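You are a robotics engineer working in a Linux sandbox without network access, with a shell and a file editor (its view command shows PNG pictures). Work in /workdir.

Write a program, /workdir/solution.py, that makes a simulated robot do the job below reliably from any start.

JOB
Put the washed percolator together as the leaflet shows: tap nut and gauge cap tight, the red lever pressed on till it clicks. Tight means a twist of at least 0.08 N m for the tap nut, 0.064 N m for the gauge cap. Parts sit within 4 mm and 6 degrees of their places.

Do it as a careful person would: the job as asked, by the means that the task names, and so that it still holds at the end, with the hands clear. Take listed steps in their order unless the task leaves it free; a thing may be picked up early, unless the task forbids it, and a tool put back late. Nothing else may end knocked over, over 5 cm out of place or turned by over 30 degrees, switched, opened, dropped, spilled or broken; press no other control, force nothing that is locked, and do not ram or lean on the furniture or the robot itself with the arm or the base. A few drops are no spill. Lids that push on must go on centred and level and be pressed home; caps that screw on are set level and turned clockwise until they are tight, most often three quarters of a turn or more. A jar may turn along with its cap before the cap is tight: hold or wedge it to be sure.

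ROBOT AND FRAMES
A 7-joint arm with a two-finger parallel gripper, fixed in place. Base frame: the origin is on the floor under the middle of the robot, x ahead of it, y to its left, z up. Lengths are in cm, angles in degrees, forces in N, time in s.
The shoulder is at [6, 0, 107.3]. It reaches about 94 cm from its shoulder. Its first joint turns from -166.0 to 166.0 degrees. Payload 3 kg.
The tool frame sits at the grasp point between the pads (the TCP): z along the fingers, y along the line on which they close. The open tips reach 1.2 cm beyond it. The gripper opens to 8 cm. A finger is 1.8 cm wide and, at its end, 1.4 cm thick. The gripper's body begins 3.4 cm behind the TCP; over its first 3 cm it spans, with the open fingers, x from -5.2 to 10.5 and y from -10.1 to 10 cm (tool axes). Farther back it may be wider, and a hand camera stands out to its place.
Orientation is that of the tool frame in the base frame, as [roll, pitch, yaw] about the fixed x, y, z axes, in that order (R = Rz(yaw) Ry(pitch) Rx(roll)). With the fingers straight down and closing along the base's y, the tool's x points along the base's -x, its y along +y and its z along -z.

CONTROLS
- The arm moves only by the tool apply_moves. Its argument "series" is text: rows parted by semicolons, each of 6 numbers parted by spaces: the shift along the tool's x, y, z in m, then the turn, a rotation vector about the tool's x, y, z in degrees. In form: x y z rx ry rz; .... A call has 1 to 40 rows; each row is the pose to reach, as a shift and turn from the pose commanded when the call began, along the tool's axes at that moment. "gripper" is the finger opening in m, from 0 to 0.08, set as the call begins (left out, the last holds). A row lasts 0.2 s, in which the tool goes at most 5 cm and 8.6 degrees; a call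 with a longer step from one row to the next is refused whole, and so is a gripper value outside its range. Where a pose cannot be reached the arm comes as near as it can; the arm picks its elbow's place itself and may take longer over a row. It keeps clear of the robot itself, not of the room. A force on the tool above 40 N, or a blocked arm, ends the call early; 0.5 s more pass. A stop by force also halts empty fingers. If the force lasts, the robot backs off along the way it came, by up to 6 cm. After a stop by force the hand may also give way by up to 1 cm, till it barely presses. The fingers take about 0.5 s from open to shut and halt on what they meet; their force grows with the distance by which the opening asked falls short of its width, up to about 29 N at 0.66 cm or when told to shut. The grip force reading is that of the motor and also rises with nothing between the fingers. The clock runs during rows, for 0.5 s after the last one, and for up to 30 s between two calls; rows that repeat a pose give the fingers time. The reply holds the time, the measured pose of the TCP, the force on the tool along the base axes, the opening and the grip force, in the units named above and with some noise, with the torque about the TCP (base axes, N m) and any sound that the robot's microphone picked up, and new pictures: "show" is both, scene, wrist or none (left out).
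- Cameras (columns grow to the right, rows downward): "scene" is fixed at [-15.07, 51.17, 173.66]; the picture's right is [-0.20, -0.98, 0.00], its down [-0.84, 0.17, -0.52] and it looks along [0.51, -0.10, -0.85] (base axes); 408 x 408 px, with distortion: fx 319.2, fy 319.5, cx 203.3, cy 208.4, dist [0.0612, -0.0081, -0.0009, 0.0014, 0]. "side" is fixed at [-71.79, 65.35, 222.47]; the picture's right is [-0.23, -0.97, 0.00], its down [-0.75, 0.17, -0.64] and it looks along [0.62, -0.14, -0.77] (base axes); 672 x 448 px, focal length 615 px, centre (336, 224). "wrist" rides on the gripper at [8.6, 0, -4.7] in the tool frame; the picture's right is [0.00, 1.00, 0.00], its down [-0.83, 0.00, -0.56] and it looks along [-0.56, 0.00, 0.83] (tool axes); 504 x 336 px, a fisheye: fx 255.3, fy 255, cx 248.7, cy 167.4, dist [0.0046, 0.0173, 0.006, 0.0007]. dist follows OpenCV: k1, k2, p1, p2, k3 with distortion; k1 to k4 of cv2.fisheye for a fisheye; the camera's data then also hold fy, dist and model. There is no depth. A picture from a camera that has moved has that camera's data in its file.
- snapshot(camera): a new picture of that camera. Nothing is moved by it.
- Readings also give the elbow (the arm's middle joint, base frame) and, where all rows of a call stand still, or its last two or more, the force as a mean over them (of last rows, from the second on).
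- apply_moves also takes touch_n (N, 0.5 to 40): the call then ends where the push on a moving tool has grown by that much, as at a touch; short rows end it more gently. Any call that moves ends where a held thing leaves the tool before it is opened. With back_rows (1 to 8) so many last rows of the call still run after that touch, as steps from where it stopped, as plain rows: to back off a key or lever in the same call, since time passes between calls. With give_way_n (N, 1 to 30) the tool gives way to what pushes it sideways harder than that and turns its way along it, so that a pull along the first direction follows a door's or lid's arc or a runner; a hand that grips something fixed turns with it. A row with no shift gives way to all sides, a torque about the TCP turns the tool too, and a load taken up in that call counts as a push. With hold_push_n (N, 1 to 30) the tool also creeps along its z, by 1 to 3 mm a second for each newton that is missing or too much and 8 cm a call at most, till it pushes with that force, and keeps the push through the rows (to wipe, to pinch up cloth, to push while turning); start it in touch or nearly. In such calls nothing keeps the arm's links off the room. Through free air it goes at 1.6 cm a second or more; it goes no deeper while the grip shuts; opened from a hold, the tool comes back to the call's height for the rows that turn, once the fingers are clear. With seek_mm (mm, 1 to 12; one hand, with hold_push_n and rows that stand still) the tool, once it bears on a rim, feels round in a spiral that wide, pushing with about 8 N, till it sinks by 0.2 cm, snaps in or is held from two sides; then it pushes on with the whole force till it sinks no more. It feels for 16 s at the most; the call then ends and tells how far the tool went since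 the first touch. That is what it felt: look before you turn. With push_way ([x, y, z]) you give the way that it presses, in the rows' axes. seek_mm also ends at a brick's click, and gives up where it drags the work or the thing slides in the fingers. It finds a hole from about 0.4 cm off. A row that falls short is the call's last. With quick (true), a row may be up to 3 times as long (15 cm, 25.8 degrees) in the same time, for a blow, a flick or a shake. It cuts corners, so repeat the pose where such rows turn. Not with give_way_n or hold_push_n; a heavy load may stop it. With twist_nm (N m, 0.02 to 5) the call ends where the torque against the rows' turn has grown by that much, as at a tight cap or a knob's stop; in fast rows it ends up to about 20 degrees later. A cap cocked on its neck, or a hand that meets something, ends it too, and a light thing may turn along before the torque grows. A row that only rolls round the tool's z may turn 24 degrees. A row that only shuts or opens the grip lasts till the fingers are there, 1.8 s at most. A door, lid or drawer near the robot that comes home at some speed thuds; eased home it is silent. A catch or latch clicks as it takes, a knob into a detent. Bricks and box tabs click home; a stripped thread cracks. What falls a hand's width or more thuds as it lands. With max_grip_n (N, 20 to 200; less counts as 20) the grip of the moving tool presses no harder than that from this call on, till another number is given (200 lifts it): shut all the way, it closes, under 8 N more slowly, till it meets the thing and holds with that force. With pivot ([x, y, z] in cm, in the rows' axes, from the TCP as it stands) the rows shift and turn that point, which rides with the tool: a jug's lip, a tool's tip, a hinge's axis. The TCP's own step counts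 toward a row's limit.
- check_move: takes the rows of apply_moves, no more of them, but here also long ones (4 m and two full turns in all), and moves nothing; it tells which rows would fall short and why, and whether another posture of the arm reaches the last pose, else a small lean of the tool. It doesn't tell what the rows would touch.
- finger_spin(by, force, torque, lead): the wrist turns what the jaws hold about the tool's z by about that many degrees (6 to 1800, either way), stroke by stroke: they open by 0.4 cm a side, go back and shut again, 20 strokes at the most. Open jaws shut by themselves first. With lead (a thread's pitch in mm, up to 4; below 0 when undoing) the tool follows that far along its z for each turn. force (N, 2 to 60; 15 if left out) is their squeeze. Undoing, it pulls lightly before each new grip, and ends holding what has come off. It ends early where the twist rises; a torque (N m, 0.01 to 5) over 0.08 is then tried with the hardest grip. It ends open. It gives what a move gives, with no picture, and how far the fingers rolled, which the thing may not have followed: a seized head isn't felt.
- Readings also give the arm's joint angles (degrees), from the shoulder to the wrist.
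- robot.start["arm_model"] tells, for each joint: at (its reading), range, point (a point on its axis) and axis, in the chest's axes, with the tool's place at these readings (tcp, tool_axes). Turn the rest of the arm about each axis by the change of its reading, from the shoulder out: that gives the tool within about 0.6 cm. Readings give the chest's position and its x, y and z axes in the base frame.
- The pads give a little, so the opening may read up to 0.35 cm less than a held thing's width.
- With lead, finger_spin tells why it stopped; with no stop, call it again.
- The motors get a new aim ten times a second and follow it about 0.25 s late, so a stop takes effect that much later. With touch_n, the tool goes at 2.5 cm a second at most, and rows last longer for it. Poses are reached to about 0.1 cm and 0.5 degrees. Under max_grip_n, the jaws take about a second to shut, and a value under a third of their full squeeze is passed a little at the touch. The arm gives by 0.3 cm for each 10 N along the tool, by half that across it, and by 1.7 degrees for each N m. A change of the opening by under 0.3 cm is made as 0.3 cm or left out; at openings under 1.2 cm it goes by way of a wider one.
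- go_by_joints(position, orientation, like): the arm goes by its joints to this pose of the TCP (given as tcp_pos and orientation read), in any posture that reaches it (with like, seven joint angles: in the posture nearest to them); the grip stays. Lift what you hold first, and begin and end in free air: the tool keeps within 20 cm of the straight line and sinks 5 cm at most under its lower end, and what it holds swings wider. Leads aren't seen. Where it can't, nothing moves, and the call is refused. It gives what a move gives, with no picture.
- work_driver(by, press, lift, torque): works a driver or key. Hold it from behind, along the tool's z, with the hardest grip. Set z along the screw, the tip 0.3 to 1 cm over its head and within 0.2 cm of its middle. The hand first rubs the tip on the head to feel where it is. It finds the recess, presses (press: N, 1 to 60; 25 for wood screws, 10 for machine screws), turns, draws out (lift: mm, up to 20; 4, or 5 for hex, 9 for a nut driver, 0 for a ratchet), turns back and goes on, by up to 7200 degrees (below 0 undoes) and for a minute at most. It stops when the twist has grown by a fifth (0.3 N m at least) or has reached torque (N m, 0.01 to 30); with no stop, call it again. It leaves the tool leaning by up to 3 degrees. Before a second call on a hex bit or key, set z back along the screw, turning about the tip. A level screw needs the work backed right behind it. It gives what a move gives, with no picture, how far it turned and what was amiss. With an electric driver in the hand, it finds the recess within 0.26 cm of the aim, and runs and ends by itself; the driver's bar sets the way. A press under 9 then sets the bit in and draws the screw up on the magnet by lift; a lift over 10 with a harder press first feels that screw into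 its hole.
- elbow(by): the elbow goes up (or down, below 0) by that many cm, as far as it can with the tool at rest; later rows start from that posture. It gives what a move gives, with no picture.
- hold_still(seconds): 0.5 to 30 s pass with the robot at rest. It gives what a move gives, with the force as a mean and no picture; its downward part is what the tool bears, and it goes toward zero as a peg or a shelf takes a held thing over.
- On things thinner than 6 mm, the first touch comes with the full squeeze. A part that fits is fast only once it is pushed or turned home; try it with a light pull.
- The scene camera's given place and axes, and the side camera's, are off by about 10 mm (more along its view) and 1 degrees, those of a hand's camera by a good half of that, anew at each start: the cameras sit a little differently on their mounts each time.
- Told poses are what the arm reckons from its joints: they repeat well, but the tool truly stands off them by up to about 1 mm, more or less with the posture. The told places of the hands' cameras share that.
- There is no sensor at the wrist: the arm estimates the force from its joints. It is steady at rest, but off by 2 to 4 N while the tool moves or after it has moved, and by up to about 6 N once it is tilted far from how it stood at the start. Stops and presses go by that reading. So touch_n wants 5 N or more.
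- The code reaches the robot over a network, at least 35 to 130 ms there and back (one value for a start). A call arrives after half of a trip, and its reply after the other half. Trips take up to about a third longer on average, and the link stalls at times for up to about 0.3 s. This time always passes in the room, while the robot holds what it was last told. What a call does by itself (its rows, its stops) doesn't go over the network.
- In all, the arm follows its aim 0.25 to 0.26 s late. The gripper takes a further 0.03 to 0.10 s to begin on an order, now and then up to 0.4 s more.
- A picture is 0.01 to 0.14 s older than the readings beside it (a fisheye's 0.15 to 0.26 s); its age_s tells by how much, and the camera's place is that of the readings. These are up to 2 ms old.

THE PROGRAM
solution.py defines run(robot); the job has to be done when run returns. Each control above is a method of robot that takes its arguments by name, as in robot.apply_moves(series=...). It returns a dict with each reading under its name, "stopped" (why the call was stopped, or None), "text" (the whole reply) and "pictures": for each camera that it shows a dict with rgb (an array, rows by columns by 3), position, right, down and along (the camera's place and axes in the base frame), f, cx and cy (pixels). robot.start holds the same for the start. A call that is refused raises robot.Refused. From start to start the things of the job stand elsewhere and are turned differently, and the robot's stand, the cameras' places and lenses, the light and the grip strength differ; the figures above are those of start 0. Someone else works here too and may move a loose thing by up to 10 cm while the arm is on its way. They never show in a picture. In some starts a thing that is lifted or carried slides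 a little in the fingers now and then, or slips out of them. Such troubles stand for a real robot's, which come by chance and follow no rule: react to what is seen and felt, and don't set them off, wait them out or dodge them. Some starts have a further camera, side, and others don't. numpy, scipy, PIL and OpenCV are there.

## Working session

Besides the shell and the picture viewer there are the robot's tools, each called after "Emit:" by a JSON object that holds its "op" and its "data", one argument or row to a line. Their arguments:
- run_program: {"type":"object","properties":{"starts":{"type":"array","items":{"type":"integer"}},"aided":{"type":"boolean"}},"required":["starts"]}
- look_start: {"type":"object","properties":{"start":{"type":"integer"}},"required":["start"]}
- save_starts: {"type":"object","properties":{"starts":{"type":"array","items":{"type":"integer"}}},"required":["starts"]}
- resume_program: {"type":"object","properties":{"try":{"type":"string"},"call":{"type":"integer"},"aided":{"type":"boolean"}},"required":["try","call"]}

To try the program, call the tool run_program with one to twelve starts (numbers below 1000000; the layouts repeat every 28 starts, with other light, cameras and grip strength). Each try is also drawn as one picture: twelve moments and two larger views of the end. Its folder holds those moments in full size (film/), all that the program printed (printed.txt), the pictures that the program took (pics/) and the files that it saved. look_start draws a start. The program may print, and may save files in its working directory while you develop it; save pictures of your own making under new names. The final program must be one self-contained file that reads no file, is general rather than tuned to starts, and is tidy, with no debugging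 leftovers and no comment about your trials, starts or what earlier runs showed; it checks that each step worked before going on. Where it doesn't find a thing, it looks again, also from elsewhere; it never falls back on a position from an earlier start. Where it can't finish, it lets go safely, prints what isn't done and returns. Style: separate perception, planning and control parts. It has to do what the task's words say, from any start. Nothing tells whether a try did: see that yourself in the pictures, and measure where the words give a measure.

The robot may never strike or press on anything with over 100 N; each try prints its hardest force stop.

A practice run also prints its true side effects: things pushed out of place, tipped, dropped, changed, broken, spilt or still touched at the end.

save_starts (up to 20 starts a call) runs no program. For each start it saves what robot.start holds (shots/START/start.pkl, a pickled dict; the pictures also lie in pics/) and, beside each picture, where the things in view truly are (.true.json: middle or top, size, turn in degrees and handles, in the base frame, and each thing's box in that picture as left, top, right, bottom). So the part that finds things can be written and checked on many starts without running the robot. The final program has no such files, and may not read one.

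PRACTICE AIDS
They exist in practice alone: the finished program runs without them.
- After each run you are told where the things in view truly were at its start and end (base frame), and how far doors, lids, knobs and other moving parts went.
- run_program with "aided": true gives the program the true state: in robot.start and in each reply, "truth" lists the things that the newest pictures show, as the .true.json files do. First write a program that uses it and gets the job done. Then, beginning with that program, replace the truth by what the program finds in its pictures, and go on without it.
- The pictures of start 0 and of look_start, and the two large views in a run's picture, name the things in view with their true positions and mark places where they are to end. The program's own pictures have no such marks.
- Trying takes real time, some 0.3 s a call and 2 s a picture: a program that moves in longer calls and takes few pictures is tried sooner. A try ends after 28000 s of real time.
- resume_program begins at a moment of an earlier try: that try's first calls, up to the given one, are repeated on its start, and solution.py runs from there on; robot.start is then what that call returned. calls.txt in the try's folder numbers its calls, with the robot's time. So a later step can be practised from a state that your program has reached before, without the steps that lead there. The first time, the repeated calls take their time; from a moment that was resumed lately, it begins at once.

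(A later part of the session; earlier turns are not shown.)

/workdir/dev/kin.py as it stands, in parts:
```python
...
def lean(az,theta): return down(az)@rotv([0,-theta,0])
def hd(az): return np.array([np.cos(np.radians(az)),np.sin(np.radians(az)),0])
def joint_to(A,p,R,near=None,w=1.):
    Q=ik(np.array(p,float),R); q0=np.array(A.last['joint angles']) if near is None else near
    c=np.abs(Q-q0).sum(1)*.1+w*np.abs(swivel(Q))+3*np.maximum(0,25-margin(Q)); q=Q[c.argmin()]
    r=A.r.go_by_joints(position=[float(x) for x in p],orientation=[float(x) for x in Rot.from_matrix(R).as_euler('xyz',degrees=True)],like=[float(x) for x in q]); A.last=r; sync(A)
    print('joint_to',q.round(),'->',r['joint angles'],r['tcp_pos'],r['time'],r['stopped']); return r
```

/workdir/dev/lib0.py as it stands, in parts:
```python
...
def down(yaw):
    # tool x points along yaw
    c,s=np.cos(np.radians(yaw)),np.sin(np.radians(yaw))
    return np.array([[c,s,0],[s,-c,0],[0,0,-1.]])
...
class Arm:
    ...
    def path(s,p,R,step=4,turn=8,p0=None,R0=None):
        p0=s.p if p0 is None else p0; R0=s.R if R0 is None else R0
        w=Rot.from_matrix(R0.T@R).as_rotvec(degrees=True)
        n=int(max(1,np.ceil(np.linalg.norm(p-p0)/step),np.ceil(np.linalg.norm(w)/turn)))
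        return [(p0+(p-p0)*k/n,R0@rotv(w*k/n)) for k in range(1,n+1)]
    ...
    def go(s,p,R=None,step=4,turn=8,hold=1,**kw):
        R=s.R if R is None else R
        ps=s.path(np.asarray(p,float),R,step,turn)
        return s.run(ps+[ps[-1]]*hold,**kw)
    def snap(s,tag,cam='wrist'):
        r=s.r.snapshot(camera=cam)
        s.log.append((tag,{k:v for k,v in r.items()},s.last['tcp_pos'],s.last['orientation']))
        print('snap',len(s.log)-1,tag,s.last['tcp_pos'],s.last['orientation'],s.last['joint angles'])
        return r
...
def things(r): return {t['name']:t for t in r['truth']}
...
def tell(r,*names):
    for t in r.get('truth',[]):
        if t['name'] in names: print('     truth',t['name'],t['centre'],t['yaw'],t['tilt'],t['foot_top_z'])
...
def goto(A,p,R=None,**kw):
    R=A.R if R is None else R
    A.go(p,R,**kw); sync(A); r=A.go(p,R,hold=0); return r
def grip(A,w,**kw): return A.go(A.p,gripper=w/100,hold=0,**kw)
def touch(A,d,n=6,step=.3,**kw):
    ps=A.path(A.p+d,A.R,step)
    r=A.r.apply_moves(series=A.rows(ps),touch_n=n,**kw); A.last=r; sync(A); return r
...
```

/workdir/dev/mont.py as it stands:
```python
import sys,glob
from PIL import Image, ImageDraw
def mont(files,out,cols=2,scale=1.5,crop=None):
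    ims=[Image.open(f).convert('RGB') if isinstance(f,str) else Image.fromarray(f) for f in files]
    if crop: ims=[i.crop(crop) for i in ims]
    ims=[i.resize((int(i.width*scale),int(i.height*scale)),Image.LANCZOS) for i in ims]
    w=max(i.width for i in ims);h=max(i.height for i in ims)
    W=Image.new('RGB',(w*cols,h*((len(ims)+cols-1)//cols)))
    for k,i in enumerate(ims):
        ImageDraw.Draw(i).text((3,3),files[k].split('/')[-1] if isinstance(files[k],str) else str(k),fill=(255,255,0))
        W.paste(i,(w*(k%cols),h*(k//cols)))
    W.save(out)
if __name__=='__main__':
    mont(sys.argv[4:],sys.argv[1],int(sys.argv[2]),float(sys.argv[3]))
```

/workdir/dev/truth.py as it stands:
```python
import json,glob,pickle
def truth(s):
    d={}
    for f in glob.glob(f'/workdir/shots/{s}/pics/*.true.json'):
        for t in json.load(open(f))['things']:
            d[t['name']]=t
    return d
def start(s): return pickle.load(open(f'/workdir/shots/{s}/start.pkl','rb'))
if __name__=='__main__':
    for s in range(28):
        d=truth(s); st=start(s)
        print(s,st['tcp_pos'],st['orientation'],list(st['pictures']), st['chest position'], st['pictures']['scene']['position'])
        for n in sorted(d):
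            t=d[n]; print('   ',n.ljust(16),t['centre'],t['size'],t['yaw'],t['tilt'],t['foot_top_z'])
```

```bash
cd /workdir; cut -c1-260 runs/012_start0/printed.txt; python3 dev/mont.py view/a.png 3 1 $(ls runs/012_start0/pics/*wrist.png | tail -n 10)
```

```text
at 293.7 [19.16, 46.8, 76.25] [-179.8, -0.4, -175.0] F [0.7, -1.4, -0.8] T [0.07, 0.09, 0.21] w 3.4 0.1 ['stops so far: 2, the hardest at 48 N']
grip 294.6 [19.17, 46.81, 76.25] [-179.8, -0.4, -175.0] F [0.7, -1.4, -0.7] T [0.07, 0.1, 0.22] w 2.02 29.4 ['stops so far: 2, the hardest at 48 N']
snap 0 held [19.13, 46.8, 82.27] [-179.8, -0.4, -175.0] [56.8, 17.9, 15.9, 139.4, -11.1, 24.1, 77.2]
     truth tap lever [20.5, 46.9, 82.0] -76.0 91 [80.8, 83.2]
lay 299.8 [9.96, 50.59, 76.32] [179.7, 0.1, 140.1] F [0.6, -0.6, -0.9] T [0.11, 0.09, 0.36] w 2.02 28.4 ['stops so far: 2, the hardest at 48 N']
snap 1 laid [9.95, 50.57, 84.28] [179.7, 0.1, 140.2] [115.4, 18.9, -27.9, 135.6, 18.1, 28.6, 112.6]
     truth tap lever [11.1, 49.8, 75.8] -41.0 91 [74.7, 76.9]
at 307.9 [12.08, 48.86, 76.53] [-180.0, -49.8, 140.2] F [2.5, 1.0, 3.9] T [-0.34, 0.1, 0.37] w 2.79 0.0 ['stops so far: 2, the hardest at 48 N']
grip 308.9 [11.92, 48.8, 76.51] [179.6, -50.0, 140.1] F [1.4, 1.2, 0.0] T [-0.22, 0.23, 0.35] w 0.95 28.7 ['stops so far: 2, the hardest at 48 N']
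snap 2 held [11.93, 48.78, 84.44] [179.7, -50.0, 140.1] [78.5, 16.4, -5.2, 140.0, 92.5, 45.9, 31.5]
     truth tap lever [10.8, 49.8, 83.8] -25.0 91 [82.7, 84.9]
snap 3 turned [10.57, 50.0, 84.13] [179.7, 11.8, 139.8] [133.3, 25.7, -44.7, 131.7, 14.0, 37.9, 118.8]
     truth tap lever [10.5, 50.1, 82.5] 140.0 29 [79.9, 85.0]
   stop/short: time: 313.3 | tcp_pos: [10.51, 50.01, 84.01] | orientation: [179.7, 11.8, 139.8] | contact_force: [2.4, -0.1, -0.3] | ft_torque: [-0.13, 0.28, 0.22] | grip_width: 0.95 | gripper_force: 28.6 | joint angles: [133.1, 25.8, -44.4, 131.7, 14.3, 37.8,
   stop/short: time: 314.1 | tcp_pos: [10.5, 50.0, 84.01] | orientation: [179.7, 11.8, 139.8] | contact_force: [2.5, -0.1, -0.3] | ft_torque: [-0.13, 0.28, 0.22] | grip_width: 0.95 | gripper_force: 28.9 | joint angles: [133.1, 25.8, -44.4, 131.7, 14.3, 37.8, 1
touch 316.7 [10.51, 49.99, 82.49] [179.7, 11.8, 139.8] F [0.4, -0.9, 0.4] T [0.0, 0.24, 0.26] w 0.95 28.6 ['stops so far: 2, the hardest at 48 N']
snap 4 stood [10.51, 49.99, 82.49] [179.7, 11.8, 139.8] [131.5, 27.9, -42.4, 131.4, 16.0, 36.1, 117.8]
     truth tap lever [10.4, 50.1, 80.8] 140.0 29 [78.3, 83.3]
   stop/short: time: 318.5 | tcp_pos: [10.32, 50.17, 83.94] | orientation: [179.7, 11.7, 139.8] | contact_force: [1.9, -0.4, -2.4] | ft_torque: [0.12, 0.14, 0.18] | grip_width: 2.95 | gripper_force: 0.1 | joint angles: [132.8, 26.0, -43.9, 131.4, 14.2, 37.8, 1
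snap 5 free [10.32, 50.17, 83.94] [179.7, 11.7, 139.8] [132.8, 26.0, -43.9, 131.4, 14.2, 37.8, 119.0]
     truth tap lever [13.8, 49.4, 75.7] 53.0 100 [74.3, 77.1]
snap 6 over [13.77, 49.43, 86.0] [-179.5, -0.3, -129.5] [106.1, 14.7, -23.8, 137.0, 11.2, 30.4, 22.8]
grip 326.4 [13.78, 49.44, 78.27] [179.8, 0.2, -130.1] F [-0.8, 1.4, 3.0] T [-0.17, 0.23, 0.11] w 0.0 22.7 ['stops so far: 2, the hardest at 48 N']
snap 7 held [13.89, 49.29, 86.09] [-180.0, 0.2, -130.1] [106.2, 14.2, -24.1, 137.7, 11.6, 29.6, 22.8]
     truth tap lever [14.0, 49.3, 75.7] 53.0 100 [74.3, 77.1]
snap 8 over [38.6, 28.06, 92.44] [180.0, -0.1, -134.9] [88.2, -8.3, -48.7, 149.7, -10.5, 36.3, 3.2]
     truth tap plunger [38.6, 28.0, 85.9] -149.0 0 [83.4, 88.3]
     truth tap nut [38.6, 28.0, 86.1] -124.0 0 [85.2, 87.0]
     truth tap lever [14.0, 49.3, 75.7] 53.0 100 [74.3, 77.1]
down 0 333.3 [38.6, 28.05, 92.31] [179.9, -0.1, -134.9] F [0.8, 1.0, -0.3] T [-0.2, 0.2, 0.12] w 0.0 23.5 ['stops so far: 2, the hardest at 48 N']
     truth tap lever [14.0, 49.3, 75.7] 53.0 100 [74.3, 77.1]
down 1 334.4 [38.6, 28.05, 92.11] [179.9, -0.1, -134.9] F [1.1, 0.8, 0.7] T [-0.14, 0.11, 0.18] w 0.0 22.7 ['stops so far: 2, the hardest at 48 N']
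     truth tap lever [14.0, 49.3, 75.7] 53.0 100 [74.3, 77.1]
down 2 335.6 [38.6, 28.06, 91.93] [179.9, -0.1, -134.9] F [2.1, 1.2, 0.9] T [-0.27, 0.2, 0.23] w 0.0 23.0 ['stops so far: 2, the hardest at 48 N']
     truth tap lever [14.0, 49.3, 75.7] 53.0 100 [74.3, 77.1]
down 3 336.8 [38.57, 28.08, 91.72] [179.9, -0.1, -134.9] F [2.0, 0.4, 1.2] T [-0.18, 0.26, 0.13] w 0.0 22.5 ['stops so far: 2, the hardest at 48 N']
     truth tap lever [14.0, 49.3, 75.7] 53.0 100 [74.3, 77.1]
down 4 337.9 [38.59, 28.08, 91.52] [179.9, -0.1, -134.9] F [0.9, 0.9, 1.1] T [-0.21, 0.2, 0.23] w 0.0 22.0 ['stops so far: 2, the hardest at 48 N']
     truth tap lever [14.0, 49.3, 75.7] 53.0 100 [74.3, 77.1]
down 5 339.1 [38.56, 28.07, 91.31] [179.9, -0.1, -134.9] F [1.8, 1.1, 1.6] T [-0.31, 0.35, 0.15] w 0.0 22.8 ['stops so far: 2, the hardest at 48 N']
     truth tap lever [14.0, 49.3, 75.7] 53.0 100 [74.3, 77.1]
down 6 340.3 [38.6, 28.04, 91.12] [179.9, -0.1, -134.9] F [2.4, 0.9, 1.7] T [-0.25, 0.3, 0.13] w 0.0 22.7 ['stops so far: 2, the hardest at 48 N']
     truth tap lever [14.0, 49.3, 75.7] 53.0 100 [74.3, 77.1]
down 7 341.5 [38.58, 28.08, 90.91] [179.9, -0.1, -134.9] F [2.0, 0.5, 0.7] T [-0.16, 0.3, 0.16] w 0.0 22.8 ['stops so far: 2, the hardest at 48 N']
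     truth tap lever [14.0, 49.3, 75.7] 53.0 100 [74.3, 77.1]
down 8 342.6 [38.59, 28.09, 90.73] [179.9, -0.1, -134.9] F [2.1, 0.3, 0.7] T [-0.04, 0.29, 0.14] w 0.0 22.8 ['stops so far: 2, the hardest at 48 N']
     truth tap lever [14.0, 49.3, 75.7] 53.0 100 [74.3, 77.1]
down 9 343.8 [38.6, 28.08, 90.54] [179.9, -0.1, -134.9] F [2.1, -0.1, 0.1] T [-0.03, 0.25, 0.13] w 0.0 22.2 ['stops so far: 2, the hardest at 48 N']
     truth tap lever [14.0, 49.3, 75.7] 53.0 100 [74.3, 77.1]
snap 9 pressed [38.6, 28.08, 90.54] [179.9, -0.1, -134.9] [89.3, -4.2, -49.3, 150.4, -5.8, 32.6, -0.2]
```

View /workdir/view/a.png

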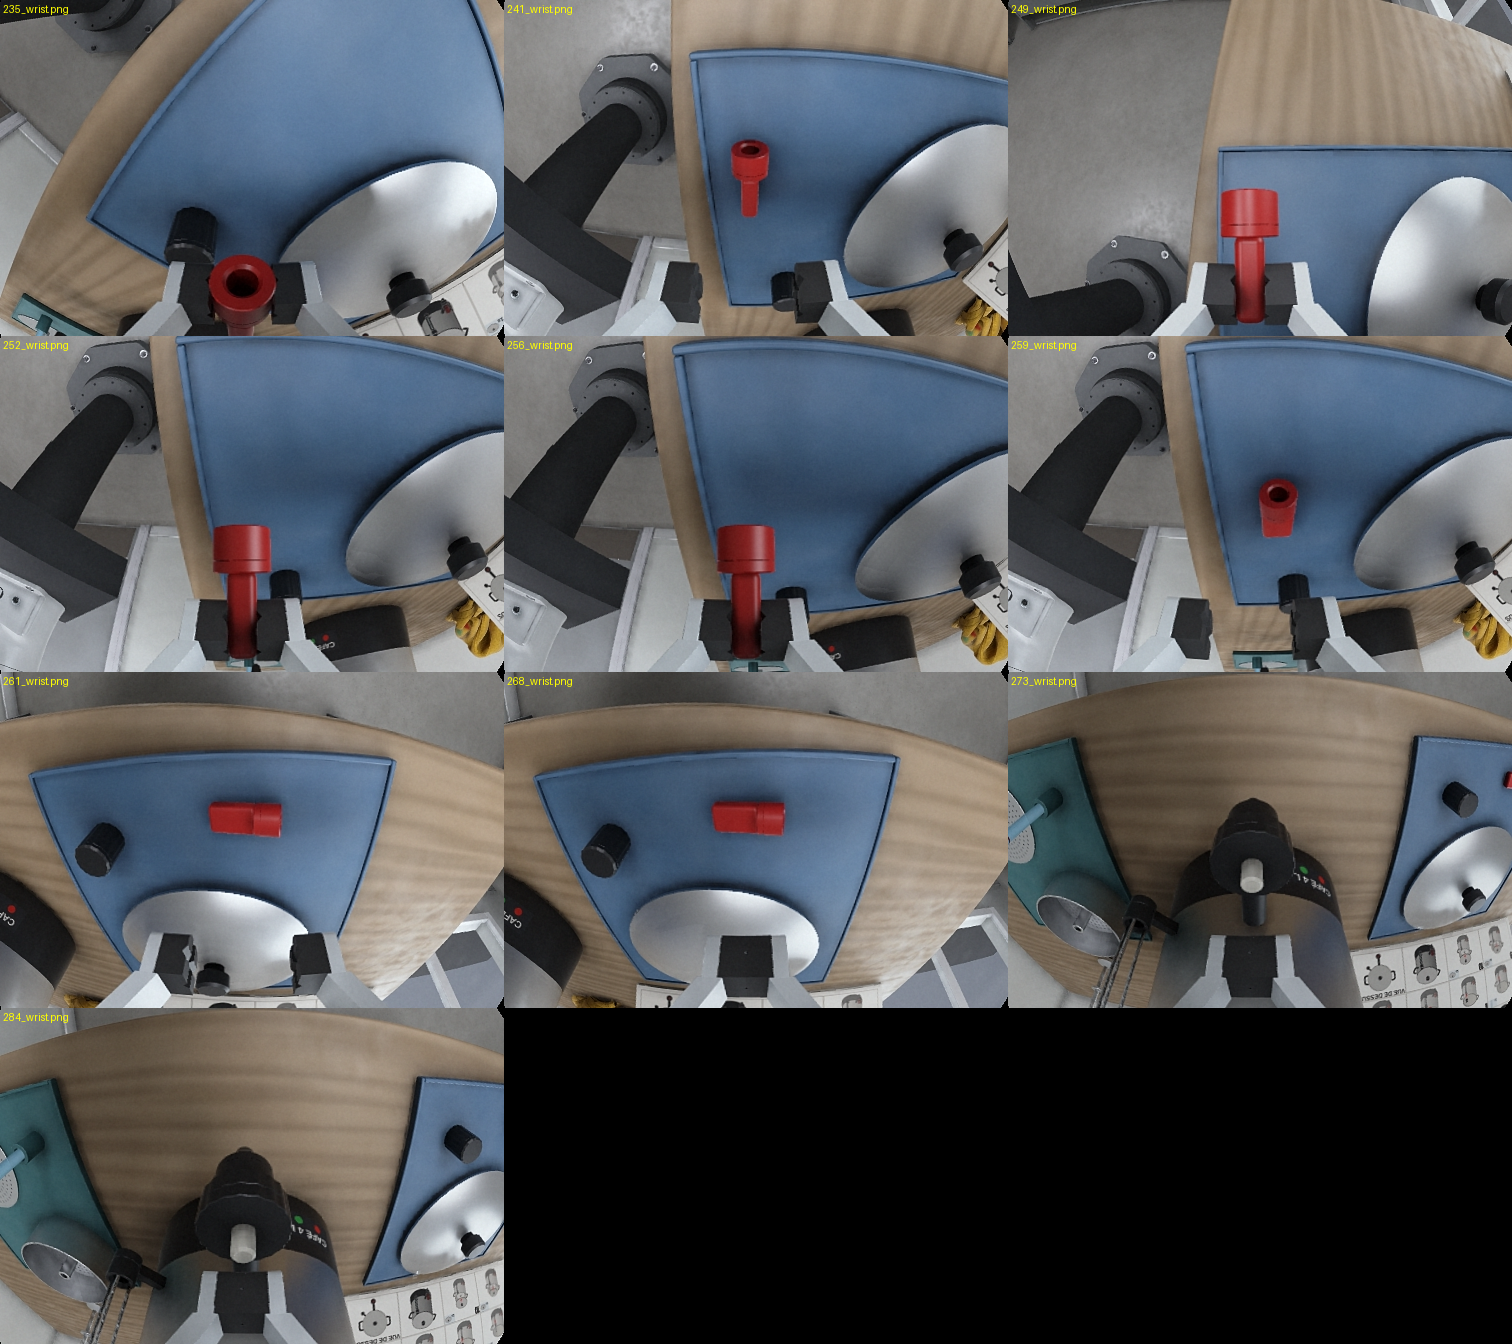

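```bash
cd /workdir; grep -n snapshot runs/012_start0/calls.txt | tail -n 5; sed -n 224,232p runs/012_start0/calls.txt
cat > /tmp/run.py <<'E'
def short(tag,r):
    extra=[l for l in r['text'].split('\n') if not l.startswith(('joint','elbow','chest','time','tcp_pos','orient','contact_f','ft_t','grip','mean f','stops so'))]
    print(tag,r['time'],r['tcp_pos'],r['orientation'],'F',r['contact_force'],'T',r['ft_torque'],'w',r['grip_width'],r['gripper_force'],extra)
def run(robot):
    A=Arm(robot)
    tap=np.array([38.58,28.03,0])
    A.go(A.p+6*Z); A.go([20,44,92],gripper=.032)
    g=np.array([14.0,49.3,0])+1.2*hd(-37)
    joint_to(A,g+88*Z,lean(143,-52)); A.go(g+82*Z); A.snap('pre'); goto(A,g+78*Z); short('at',goto(A,g+76.4*Z)); short('grip',grip(A,0))
    A.go(A.p+10*Z); tell(A.snap('held'),'tap lever')
    s=np.array([11,50.5,0])
    joint_to(A,s+87*Z,lean(-40,43)); tell(A.snap('turned'),'tap lever')
    goto(A,s+79.4*Z); short('touch',touch(A,-1.5*Z,n=6,step=.15)); tell(A.snap('stood'),'tap lever')
    grip(A,3.4); A.go(A.p-5*A.R[:,2]); r=A.snap('free'); tell(r,'tap lever')
    c=np.array(things(r)['tap lever']['centre']); c[2]=0
    A.go(A.p+5*Z); joint_to(A,c+87*Z,down(140)); A.snap('over'); goto(A,c+81*Z); goto(A,c+78.2*Z); short('grip',grip(A,0))
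    A.go(A.p+8*Z); tell(A.snap('held'),'tap lever')
    A.go([25,38,96],down(225)); goto(A,tap+(88.3+3.4+.8)*Z); tell(A.snap('over'),'tap lever','tap plunger','tap nut')
    for k in range(13):
        r=A.go(A.p-.2*Z,hold=1); short(f'down {k}',r); tell(r,'tap lever')
    A.snap('pressed')
E
cat dev/lib0.py dev/kin.py /tmp/run.py > solution.py; tail -n 1 runs/012_start0/calls.txt
```

```text
216:216 318.5 s snapshot
218:218 321.8 s snapshot
225:225 327.7 s snapshot
229:229 332.1 s snapshot
240:240 343.9 s snapshot
224 327.6 s apply_moves
225 327.7 s snapshot
226 329.5 s apply_moves
227 331.2 s apply_moves
228 332.0 s apply_moves
229 332.1 s snapshot
230 333.3 s apply_moves
231 334.4 s apply_moves
232 335.6 s apply_moves
240 343.9 s snapshot
```

Emit:
{"op": "resume_program", "data": {
  "try": "012_start0",
  "call": 225,
  "aided": true
}}

```text
start 0: the program crashed; ended at 353 s after 23 calls; force stops 1, the hardest at 47 N; side effects: none; picture: runs/013_start0/film.png
truly, at the start (base frame, cm): percolator middle [48.0, 37.4, 86.3], turned -45.0 degrees; tap plunger middle [5.5, 53.4, 77.2], turned -120.0 degrees; sight tube middle [55.0, 12.6, 83.1], turned -44.0 degrees; pump stem middle [88.4, 32.8, 81.6], turned 115.0 degrees; filter basket middle [69.5, 23.3, 77.3], turned -44.0 degrees; spreader plate middle [66.6, 4.9, 75.8], turned -44.0 degrees; percolator lid middle [26.9, 60.1, 77.4], turned -40.0 degrees; tap nut middle [12.2, 52.9, 75.7], turned -81.0 degrees; tap lever middle [20.3, 47.2, 75.8], turned 4.0 degrees; gauge cap middle [23.3, 44.1, 76.3], turned -27.0 degrees
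truly, at the end (base frame, cm): percolator middle [47.9, 37.3, 86.3], turned -45.0 degrees; sight tube middle [55.0, 12.6, 83.1], turned -44.0 degrees; pump stem middle [88.4, 32.8, 81.6], turned 115.0 degrees; filter basket middle [69.5, 23.3, 77.3], turned -44.0 degrees; spreader plate middle [66.6, 4.9, 75.8], turned -44.0 degrees; percolator lid middle [27.0, 60.0, 77.4], turned -39.0 degrees; tap lever middle [13.0, 48.9, 75.7], turned -154.0 degrees; gauge cap middle [23.6, 44.0, 76.3], turned -26.0 degrees; blue parts tray middle [24.0, 56.3, 74.5], turned -39.0 degrees; percolator leaflet middle [40.3, 82.4, 87.3], turned -42.0 degrees
7.31] | chest axes: [[1.0, -0.0001, 0.0003], [0.0001, 1.0, 0.0001], [-0.0003, -0.0001, 1.0]] | stops so far: 3, the hardest at 48 N | stopped in row 1: the force on the tool passed its limit at 47 N (the readings are from after the stop); the commanded pose is now the measured one  wanted [14.96 48.58 76.4 ]
at 337.8 [14.95, 48.71, 77.55] [179.1, -48.5, 143.2] F [0.5, 4.1, -0.1] T [-0.42, 0.12, 0.38] w 3.2 0.1 ['stopped in row 1: the force on the tool passed its limit at 47 N (the readings are from after the stop); the commanded pose is now the measured one']
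grip 338.7 [14.94, 48.69, 77.48] [178.8, -49.0, 143.4] F [-1.1, 3.5, 3.5] T [-0.59, -0.17, 0.37] w 0.0 22.1 []
snap 1 held [15.03, 48.67, 87.48] [178.9, -49.2, 143.4] [45.3, 13.8, 24.1, 139.6, 77.8, 42.3, 37.8]
     truth tap lever [13.0, 48.9, 75.7] -154.0 100 [74.3, 77.1]
joint_to [  52.   14.   27.  139.   80.   32. -135.] -> [51.1, 14.3, 27.6, 139.1, 79.4, 31.5, -134.7] [10.99, 50.5, 87.0] 345.0 None
snap 2 turned [10.99, 50.5, 87.0] [179.9, 42.9, -40.1] [51.1, 14.3, 27.6, 139.1, 79.4, 31.5, -134.7]
     truth tap lever [13.0, 48.9, 75.7] -154.0 100 [74.3, 77.1]
touch 349.6 [11.0, 50.5, 77.94] [179.8, 42.9, -40.2] F [0.5, 1.1, 1.3] T [-0.27, 0.1, 0.15] w 0.0 22.3 []
snap 3 stood [11.0, 50.5, 77.94] [179.8, 42.9, -40.2] [51.4, 30.5, 27.3, 132.8, 88.2, 25.4, -150.4]
     truth tap lever [13.0, 48.9, 75.7] -154.0 100 [74.3, 77.1]
snap 4 free [13.67, 48.33, 81.61] [179.8, 42.9, -40.2] [47.9, 22.0, 26.4, 138.3, 82.5, 30.1, -145.3]
     truth tap lever [13.0, 48.9, 75.7] -154.0 100 [74.3, 77.1]
Traceback (most recent call last):
  File "solution.py", line 132, in run
    A.go(A.p+5*Z); joint_to(A,c+87*Z,down(140)); A.snap('over'); goto(A,c+81*Z); goto(A,c+78.2*Z); short('grip',grip(A,0))
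                   ~~~~~~~~^^^^^^^^^^^^^^^^^^^^
  File "solution.py", line 115, in joint_to
    r=A.r.go_by_joints(position=[float(x) for x in p],orientation=[float(x) for x in Rot.from_matrix(R).as_euler('xyz',degrees=True)],like=[float(x) for x in q]); A.last=r; sync(A)
Refused: it found no way there; nothing moved
```

```bash
cd /workdir; cut -c1-220 runs/013_start0/printed.txt | head -n 26; python3 dev/mont.py view/a.png 3 1 $(ls runs/013_start0/pics/*wrist.png | tail -n 9)
```

```text
joint_to [ 46.  13.  22. 140.  78.  46.  37.] -> [45.2, 13.5, 23.0, 139.6, 78.5, 45.7, 37.0] [14.93, 48.64, 88.02] 333.0 None
snap 0 pre [15.01, 48.5, 81.95] [180.0, -52.1, 143.1] [45.3, 23.8, 22.6, 136.4, 81.6, 42.1, 28.7]
   stop/short: time: 336.9 | tcp_pos: [14.94, 48.68, 77.52] | orientation: [179.0, -49.2, 143.3] | contact_force: [-4.8, 2.4, 34.8] | ft_torque: [-1.57, -1.5, 0.18] | grip_width: 3.19 | gripper_force: 0.1 | joint angles:
   stop/short: time: 337.8 | tcp_pos: [14.95, 48.71, 77.55] | orientation: [179.1, -48.5, 143.2] | contact_force: [0.5, 4.1, -0.1] | ft_torque: [-0.42, 0.12, 0.38] | grip_width: 3.2 | gripper_force: 0.1 | joint angles: [
at 337.8 [14.95, 48.71, 77.55] [179.1, -48.5, 143.2] F [0.5, 4.1, -0.1] T [-0.42, 0.12, 0.38] w 3.2 0.1 ['stopped in row 1: the force on the tool passed its limit at 47 N (the readings are from after the stop); the comma
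grip 338.7 [14.94, 48.69, 77.48] [178.8, -49.0, 143.4] F [-1.1, 3.5, 3.5] T [-0.59, -0.17, 0.37] w 0.0 22.1 []
snap 1 held [15.03, 48.67, 87.48] [178.9, -49.2, 143.4] [45.3, 13.8, 24.1, 139.6, 77.8, 42.3, 37.8]
     truth tap lever [13.0, 48.9, 75.7] -154.0 100 [74.3, 77.1]
joint_to [  52.   14.   27.  139.   80.   32. -135.] -> [51.1, 14.3, 27.6, 139.1, 79.4, 31.5, -134.7] [10.99, 50.5, 87.0] 345.0 None
snap 2 turned [10.99, 50.5, 87.0] [179.9, 42.9, -40.1] [51.1, 14.3, 27.6, 139.1, 79.4, 31.5, -134.7]
     truth tap lever [13.0, 48.9, 75.7] -154.0 100 [74.3, 77.1]
touch 349.6 [11.0, 50.5, 77.94] [179.8, 42.9, -40.2] F [0.5, 1.1, 1.3] T [-0.27, 0.1, 0.15] w 0.0 22.3 []
snap 3 stood [11.0, 50.5, 77.94] [179.8, 42.9, -40.2] [51.4, 30.5, 27.3, 132.8, 88.2, 25.4, -150.4]
     truth tap lever [13.0, 48.9, 75.7] -154.0 100 [74.3, 77.1]
snap 4 free [13.67, 48.33, 81.61] [179.8, 42.9, -40.2] [47.9, 22.0, 26.4, 138.3, 82.5, 30.1, -145.3]
     truth tap lever [13.0, 48.9, 75.7] -154.0 100 [74.3, 77.1]
Traceback (most recent call last):
  File "solution.py", line 132, in run
    A.go(A.p+5*Z); joint_to(A,c+87*Z,down(140)); A.snap('over'); goto(A,c+81*Z); goto(A,c+78.2*Z); short('grip',grip(A,0))
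                   ~~~~~~~~^^^^^^^^^^^^^^^^^^^^
  File "solution.py", line 115, in joint_to
    r=A.r.go_by_joints(position=[float(x) for x in p],orientation=[float(x) for x in Rot.from_matrix(R).as_euler('xyz',degrees=True)],like=[float(x) for x in q]); A.last=r; sync(A)
```

View /workdir/view/a.png

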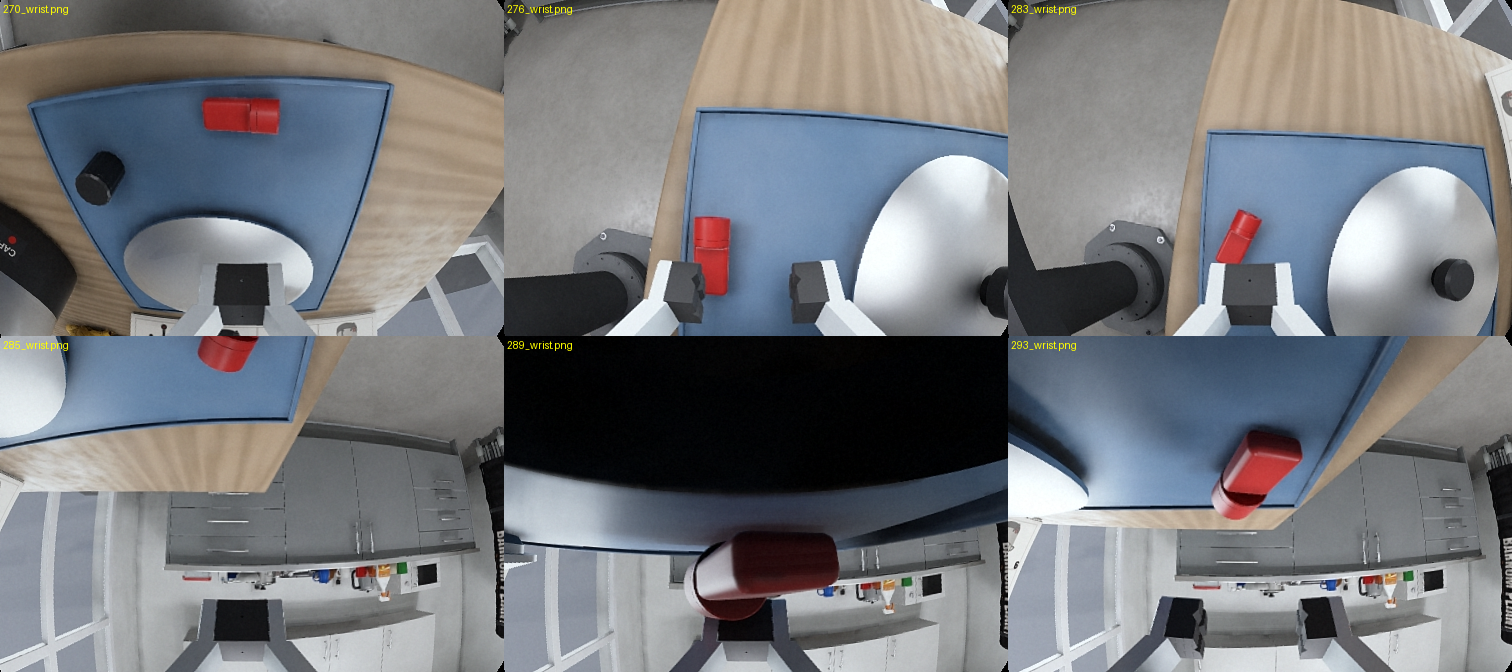

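```bash
cd /workdir; cat > /tmp/z.py <<'E'
import sys; sys.path.insert(0,'dev')
from truth import *
import numpy as np
np.set_printoptions(precision=1,suppress=True,linewidth=200)
def ax(y): y=np.radians(y); return np.array([[np.cos(y),np.sin(y)],[-np.sin(y),np.cos(y)]])
for s in range(28):
    d=truth(s); P=d['percolator']; M=ax(P['yaw']); c=np.array(P['centre'][:2])+M.T@[0,4.5]
    rel=lambda n:(M@(np.array(d[n]['centre'][:2])-c)).round().astype(int) if n in d else None
    o=f"{s:2d} blue{rel('blue parts tray')} teal{rel('teal parts tray')} leaf{rel('percolator leaflet')} stem{rel('pump stem')}{d['pump stem']['foot_top_z'][0]} "
    if 'blue parts tray' in d:
        B=d['blue parts tray']; N=ax(B['yaw'])
        for n in ['tap plunger','tap nut','tap lever','gauge cap','percolator lid']:
            o+=f"{n[-3:]}{N@(np.array(d[n]['centre'][:2])-B['centre'][:2])}{d[n]['foot_top_z'][0] if d[n]['foot_top_z'][0]!=74.8 else ''} "
    print(o)
print([(s,truth(s)['percolator leaflet']['size'],truth(s)['percolator leaflet']['foot_top_z']) for s in range(28) if 'percolator leaflet' in truth(s)][:5])
print({n for s in range(28) for n in truth(s)})
E
python3 /tmp/z.py
```

```text
 0 blueNone tealNone leafNone stem[32 21]74.0 
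 1 blue[-31  -8] tealNone leafNone stem[29 20]74.0 ger[ -6.9 -14.4] nut[ -3.6 -11.3] ver[  3.3 -11.2] cap[ 9.8 -9.9] lid[-0.1  4.8] 
 2 blueNone tealNone leafNone stem[41  8]74.8 
 3 blueNone teal[33  0] leafNone stem[42 11]74.8 
 4 blue[-30  -6] tealNone leafNone stem[38  7]74.8 ger[  1.6 -17.1]74.0 nut[ -7.3 -11.7] ver[-14.9 -11.4]73.9 cap[  6.2 -10.7] lid[0.  4.8] 
 5 blue[-30  -5] tealNone leafNone stem[31 20]74.0 ger[-12.2 -17.2]74.0 nut[ -3.7 -11.2] ver[-13. -12.]74.6 cap[ 11.5 -10.7] lid[0.  4.8] 
 6 blue[-32  -5] tealNone leafNone stem[20 15]74.0 ger[-10.1 -11.1] nut[ -4.3 -13.5] ver[  4.6 -13.1]74.7 cap[  9.8 -20.5]73.7 lid[0.  4.8] 
 7 blueNone teal[31 -4] leafNone stem[41  3]74.8 
 8 blueNone tealNone leafNone stem[34 19]74.0 
 9 blueNone teal[31 -6] leafNone stem[41  2]74.8 
10 blueNone tealNone leafNone stem[41 10]74.8 
11 blue[-32  -6] tealNone leafNone stem[19 25]74.0 ger[-10.1 -14.2] nut[ -3.6 -11.1] ver[-10.2  -9. ]74.7 cap[  8.2 -13.1] lid[-0.   4.8] 
12 blueNone tealNone leafNone stem[37  7]74.8 
13 blue[-31  -3] tealNone leafNone stem[43  6]74.8 ger[-12.2 -11.5] nut[ -3.7 -11.3] ver[  0.2 -17.6]73.9 cap[  9.6 -11.3] lid[0.1 4.8] 
14 blueNone tealNone leafNone stem[42  8]74.8 
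15 blueNone tealNone leafNone stem[43  4]74.8 
16 blueNone tealNone leafNone stem[18 25]74.0 
17 blueNone teal[30 -5] leafNone stem[40 13]74.0 
18 blueNone tealNone leafNone stem[39  8]74.8 
19 blue[-30  -6] tealNone leafNone stem[41  9]74.8 ger[-18.6 -13.8]73.6 nut[ -6.1 -13.2] ver[  8.9 -18.5]73.5 cap[  0.5 -10.5] lid[-3.6  6.3] 
20 blue[-34  -8] tealNone leafNone stem[37  8]74.8 ger[ -2.8 -14.5] nut[ -3.7 -11.1] ver[  3.9 -14.5]74.7 cap[  9.7 -11.2] lid[1.2 4.2] 
21 blueNone tealNone leafNone stem[38  7]74.8 
22 blueNone teal[31 -8] leafNone stem[30 16]74.0 
23 blueNone teal[32 -6] leafNone stem[32 26]74.0 
24 blueNone teal[34 -5] leafNone stem[41  7]74.8 
25 blueNone tealNone leafNone stem[42  3]74.8 
26 blueNone tealNone leafNone stem[31 13]74.0 
27 blueNone tealNone leafNone stem[18 20]74.0 
[]
{'spreader plate', 'tap plunger', 'gauge cap', 'tap nut', 'percolator lid', 'blue parts tray', 'teal parts tray', 'sight tube', 'tap lever', 'pump stem', 'filter basket', 'percolator'}
```

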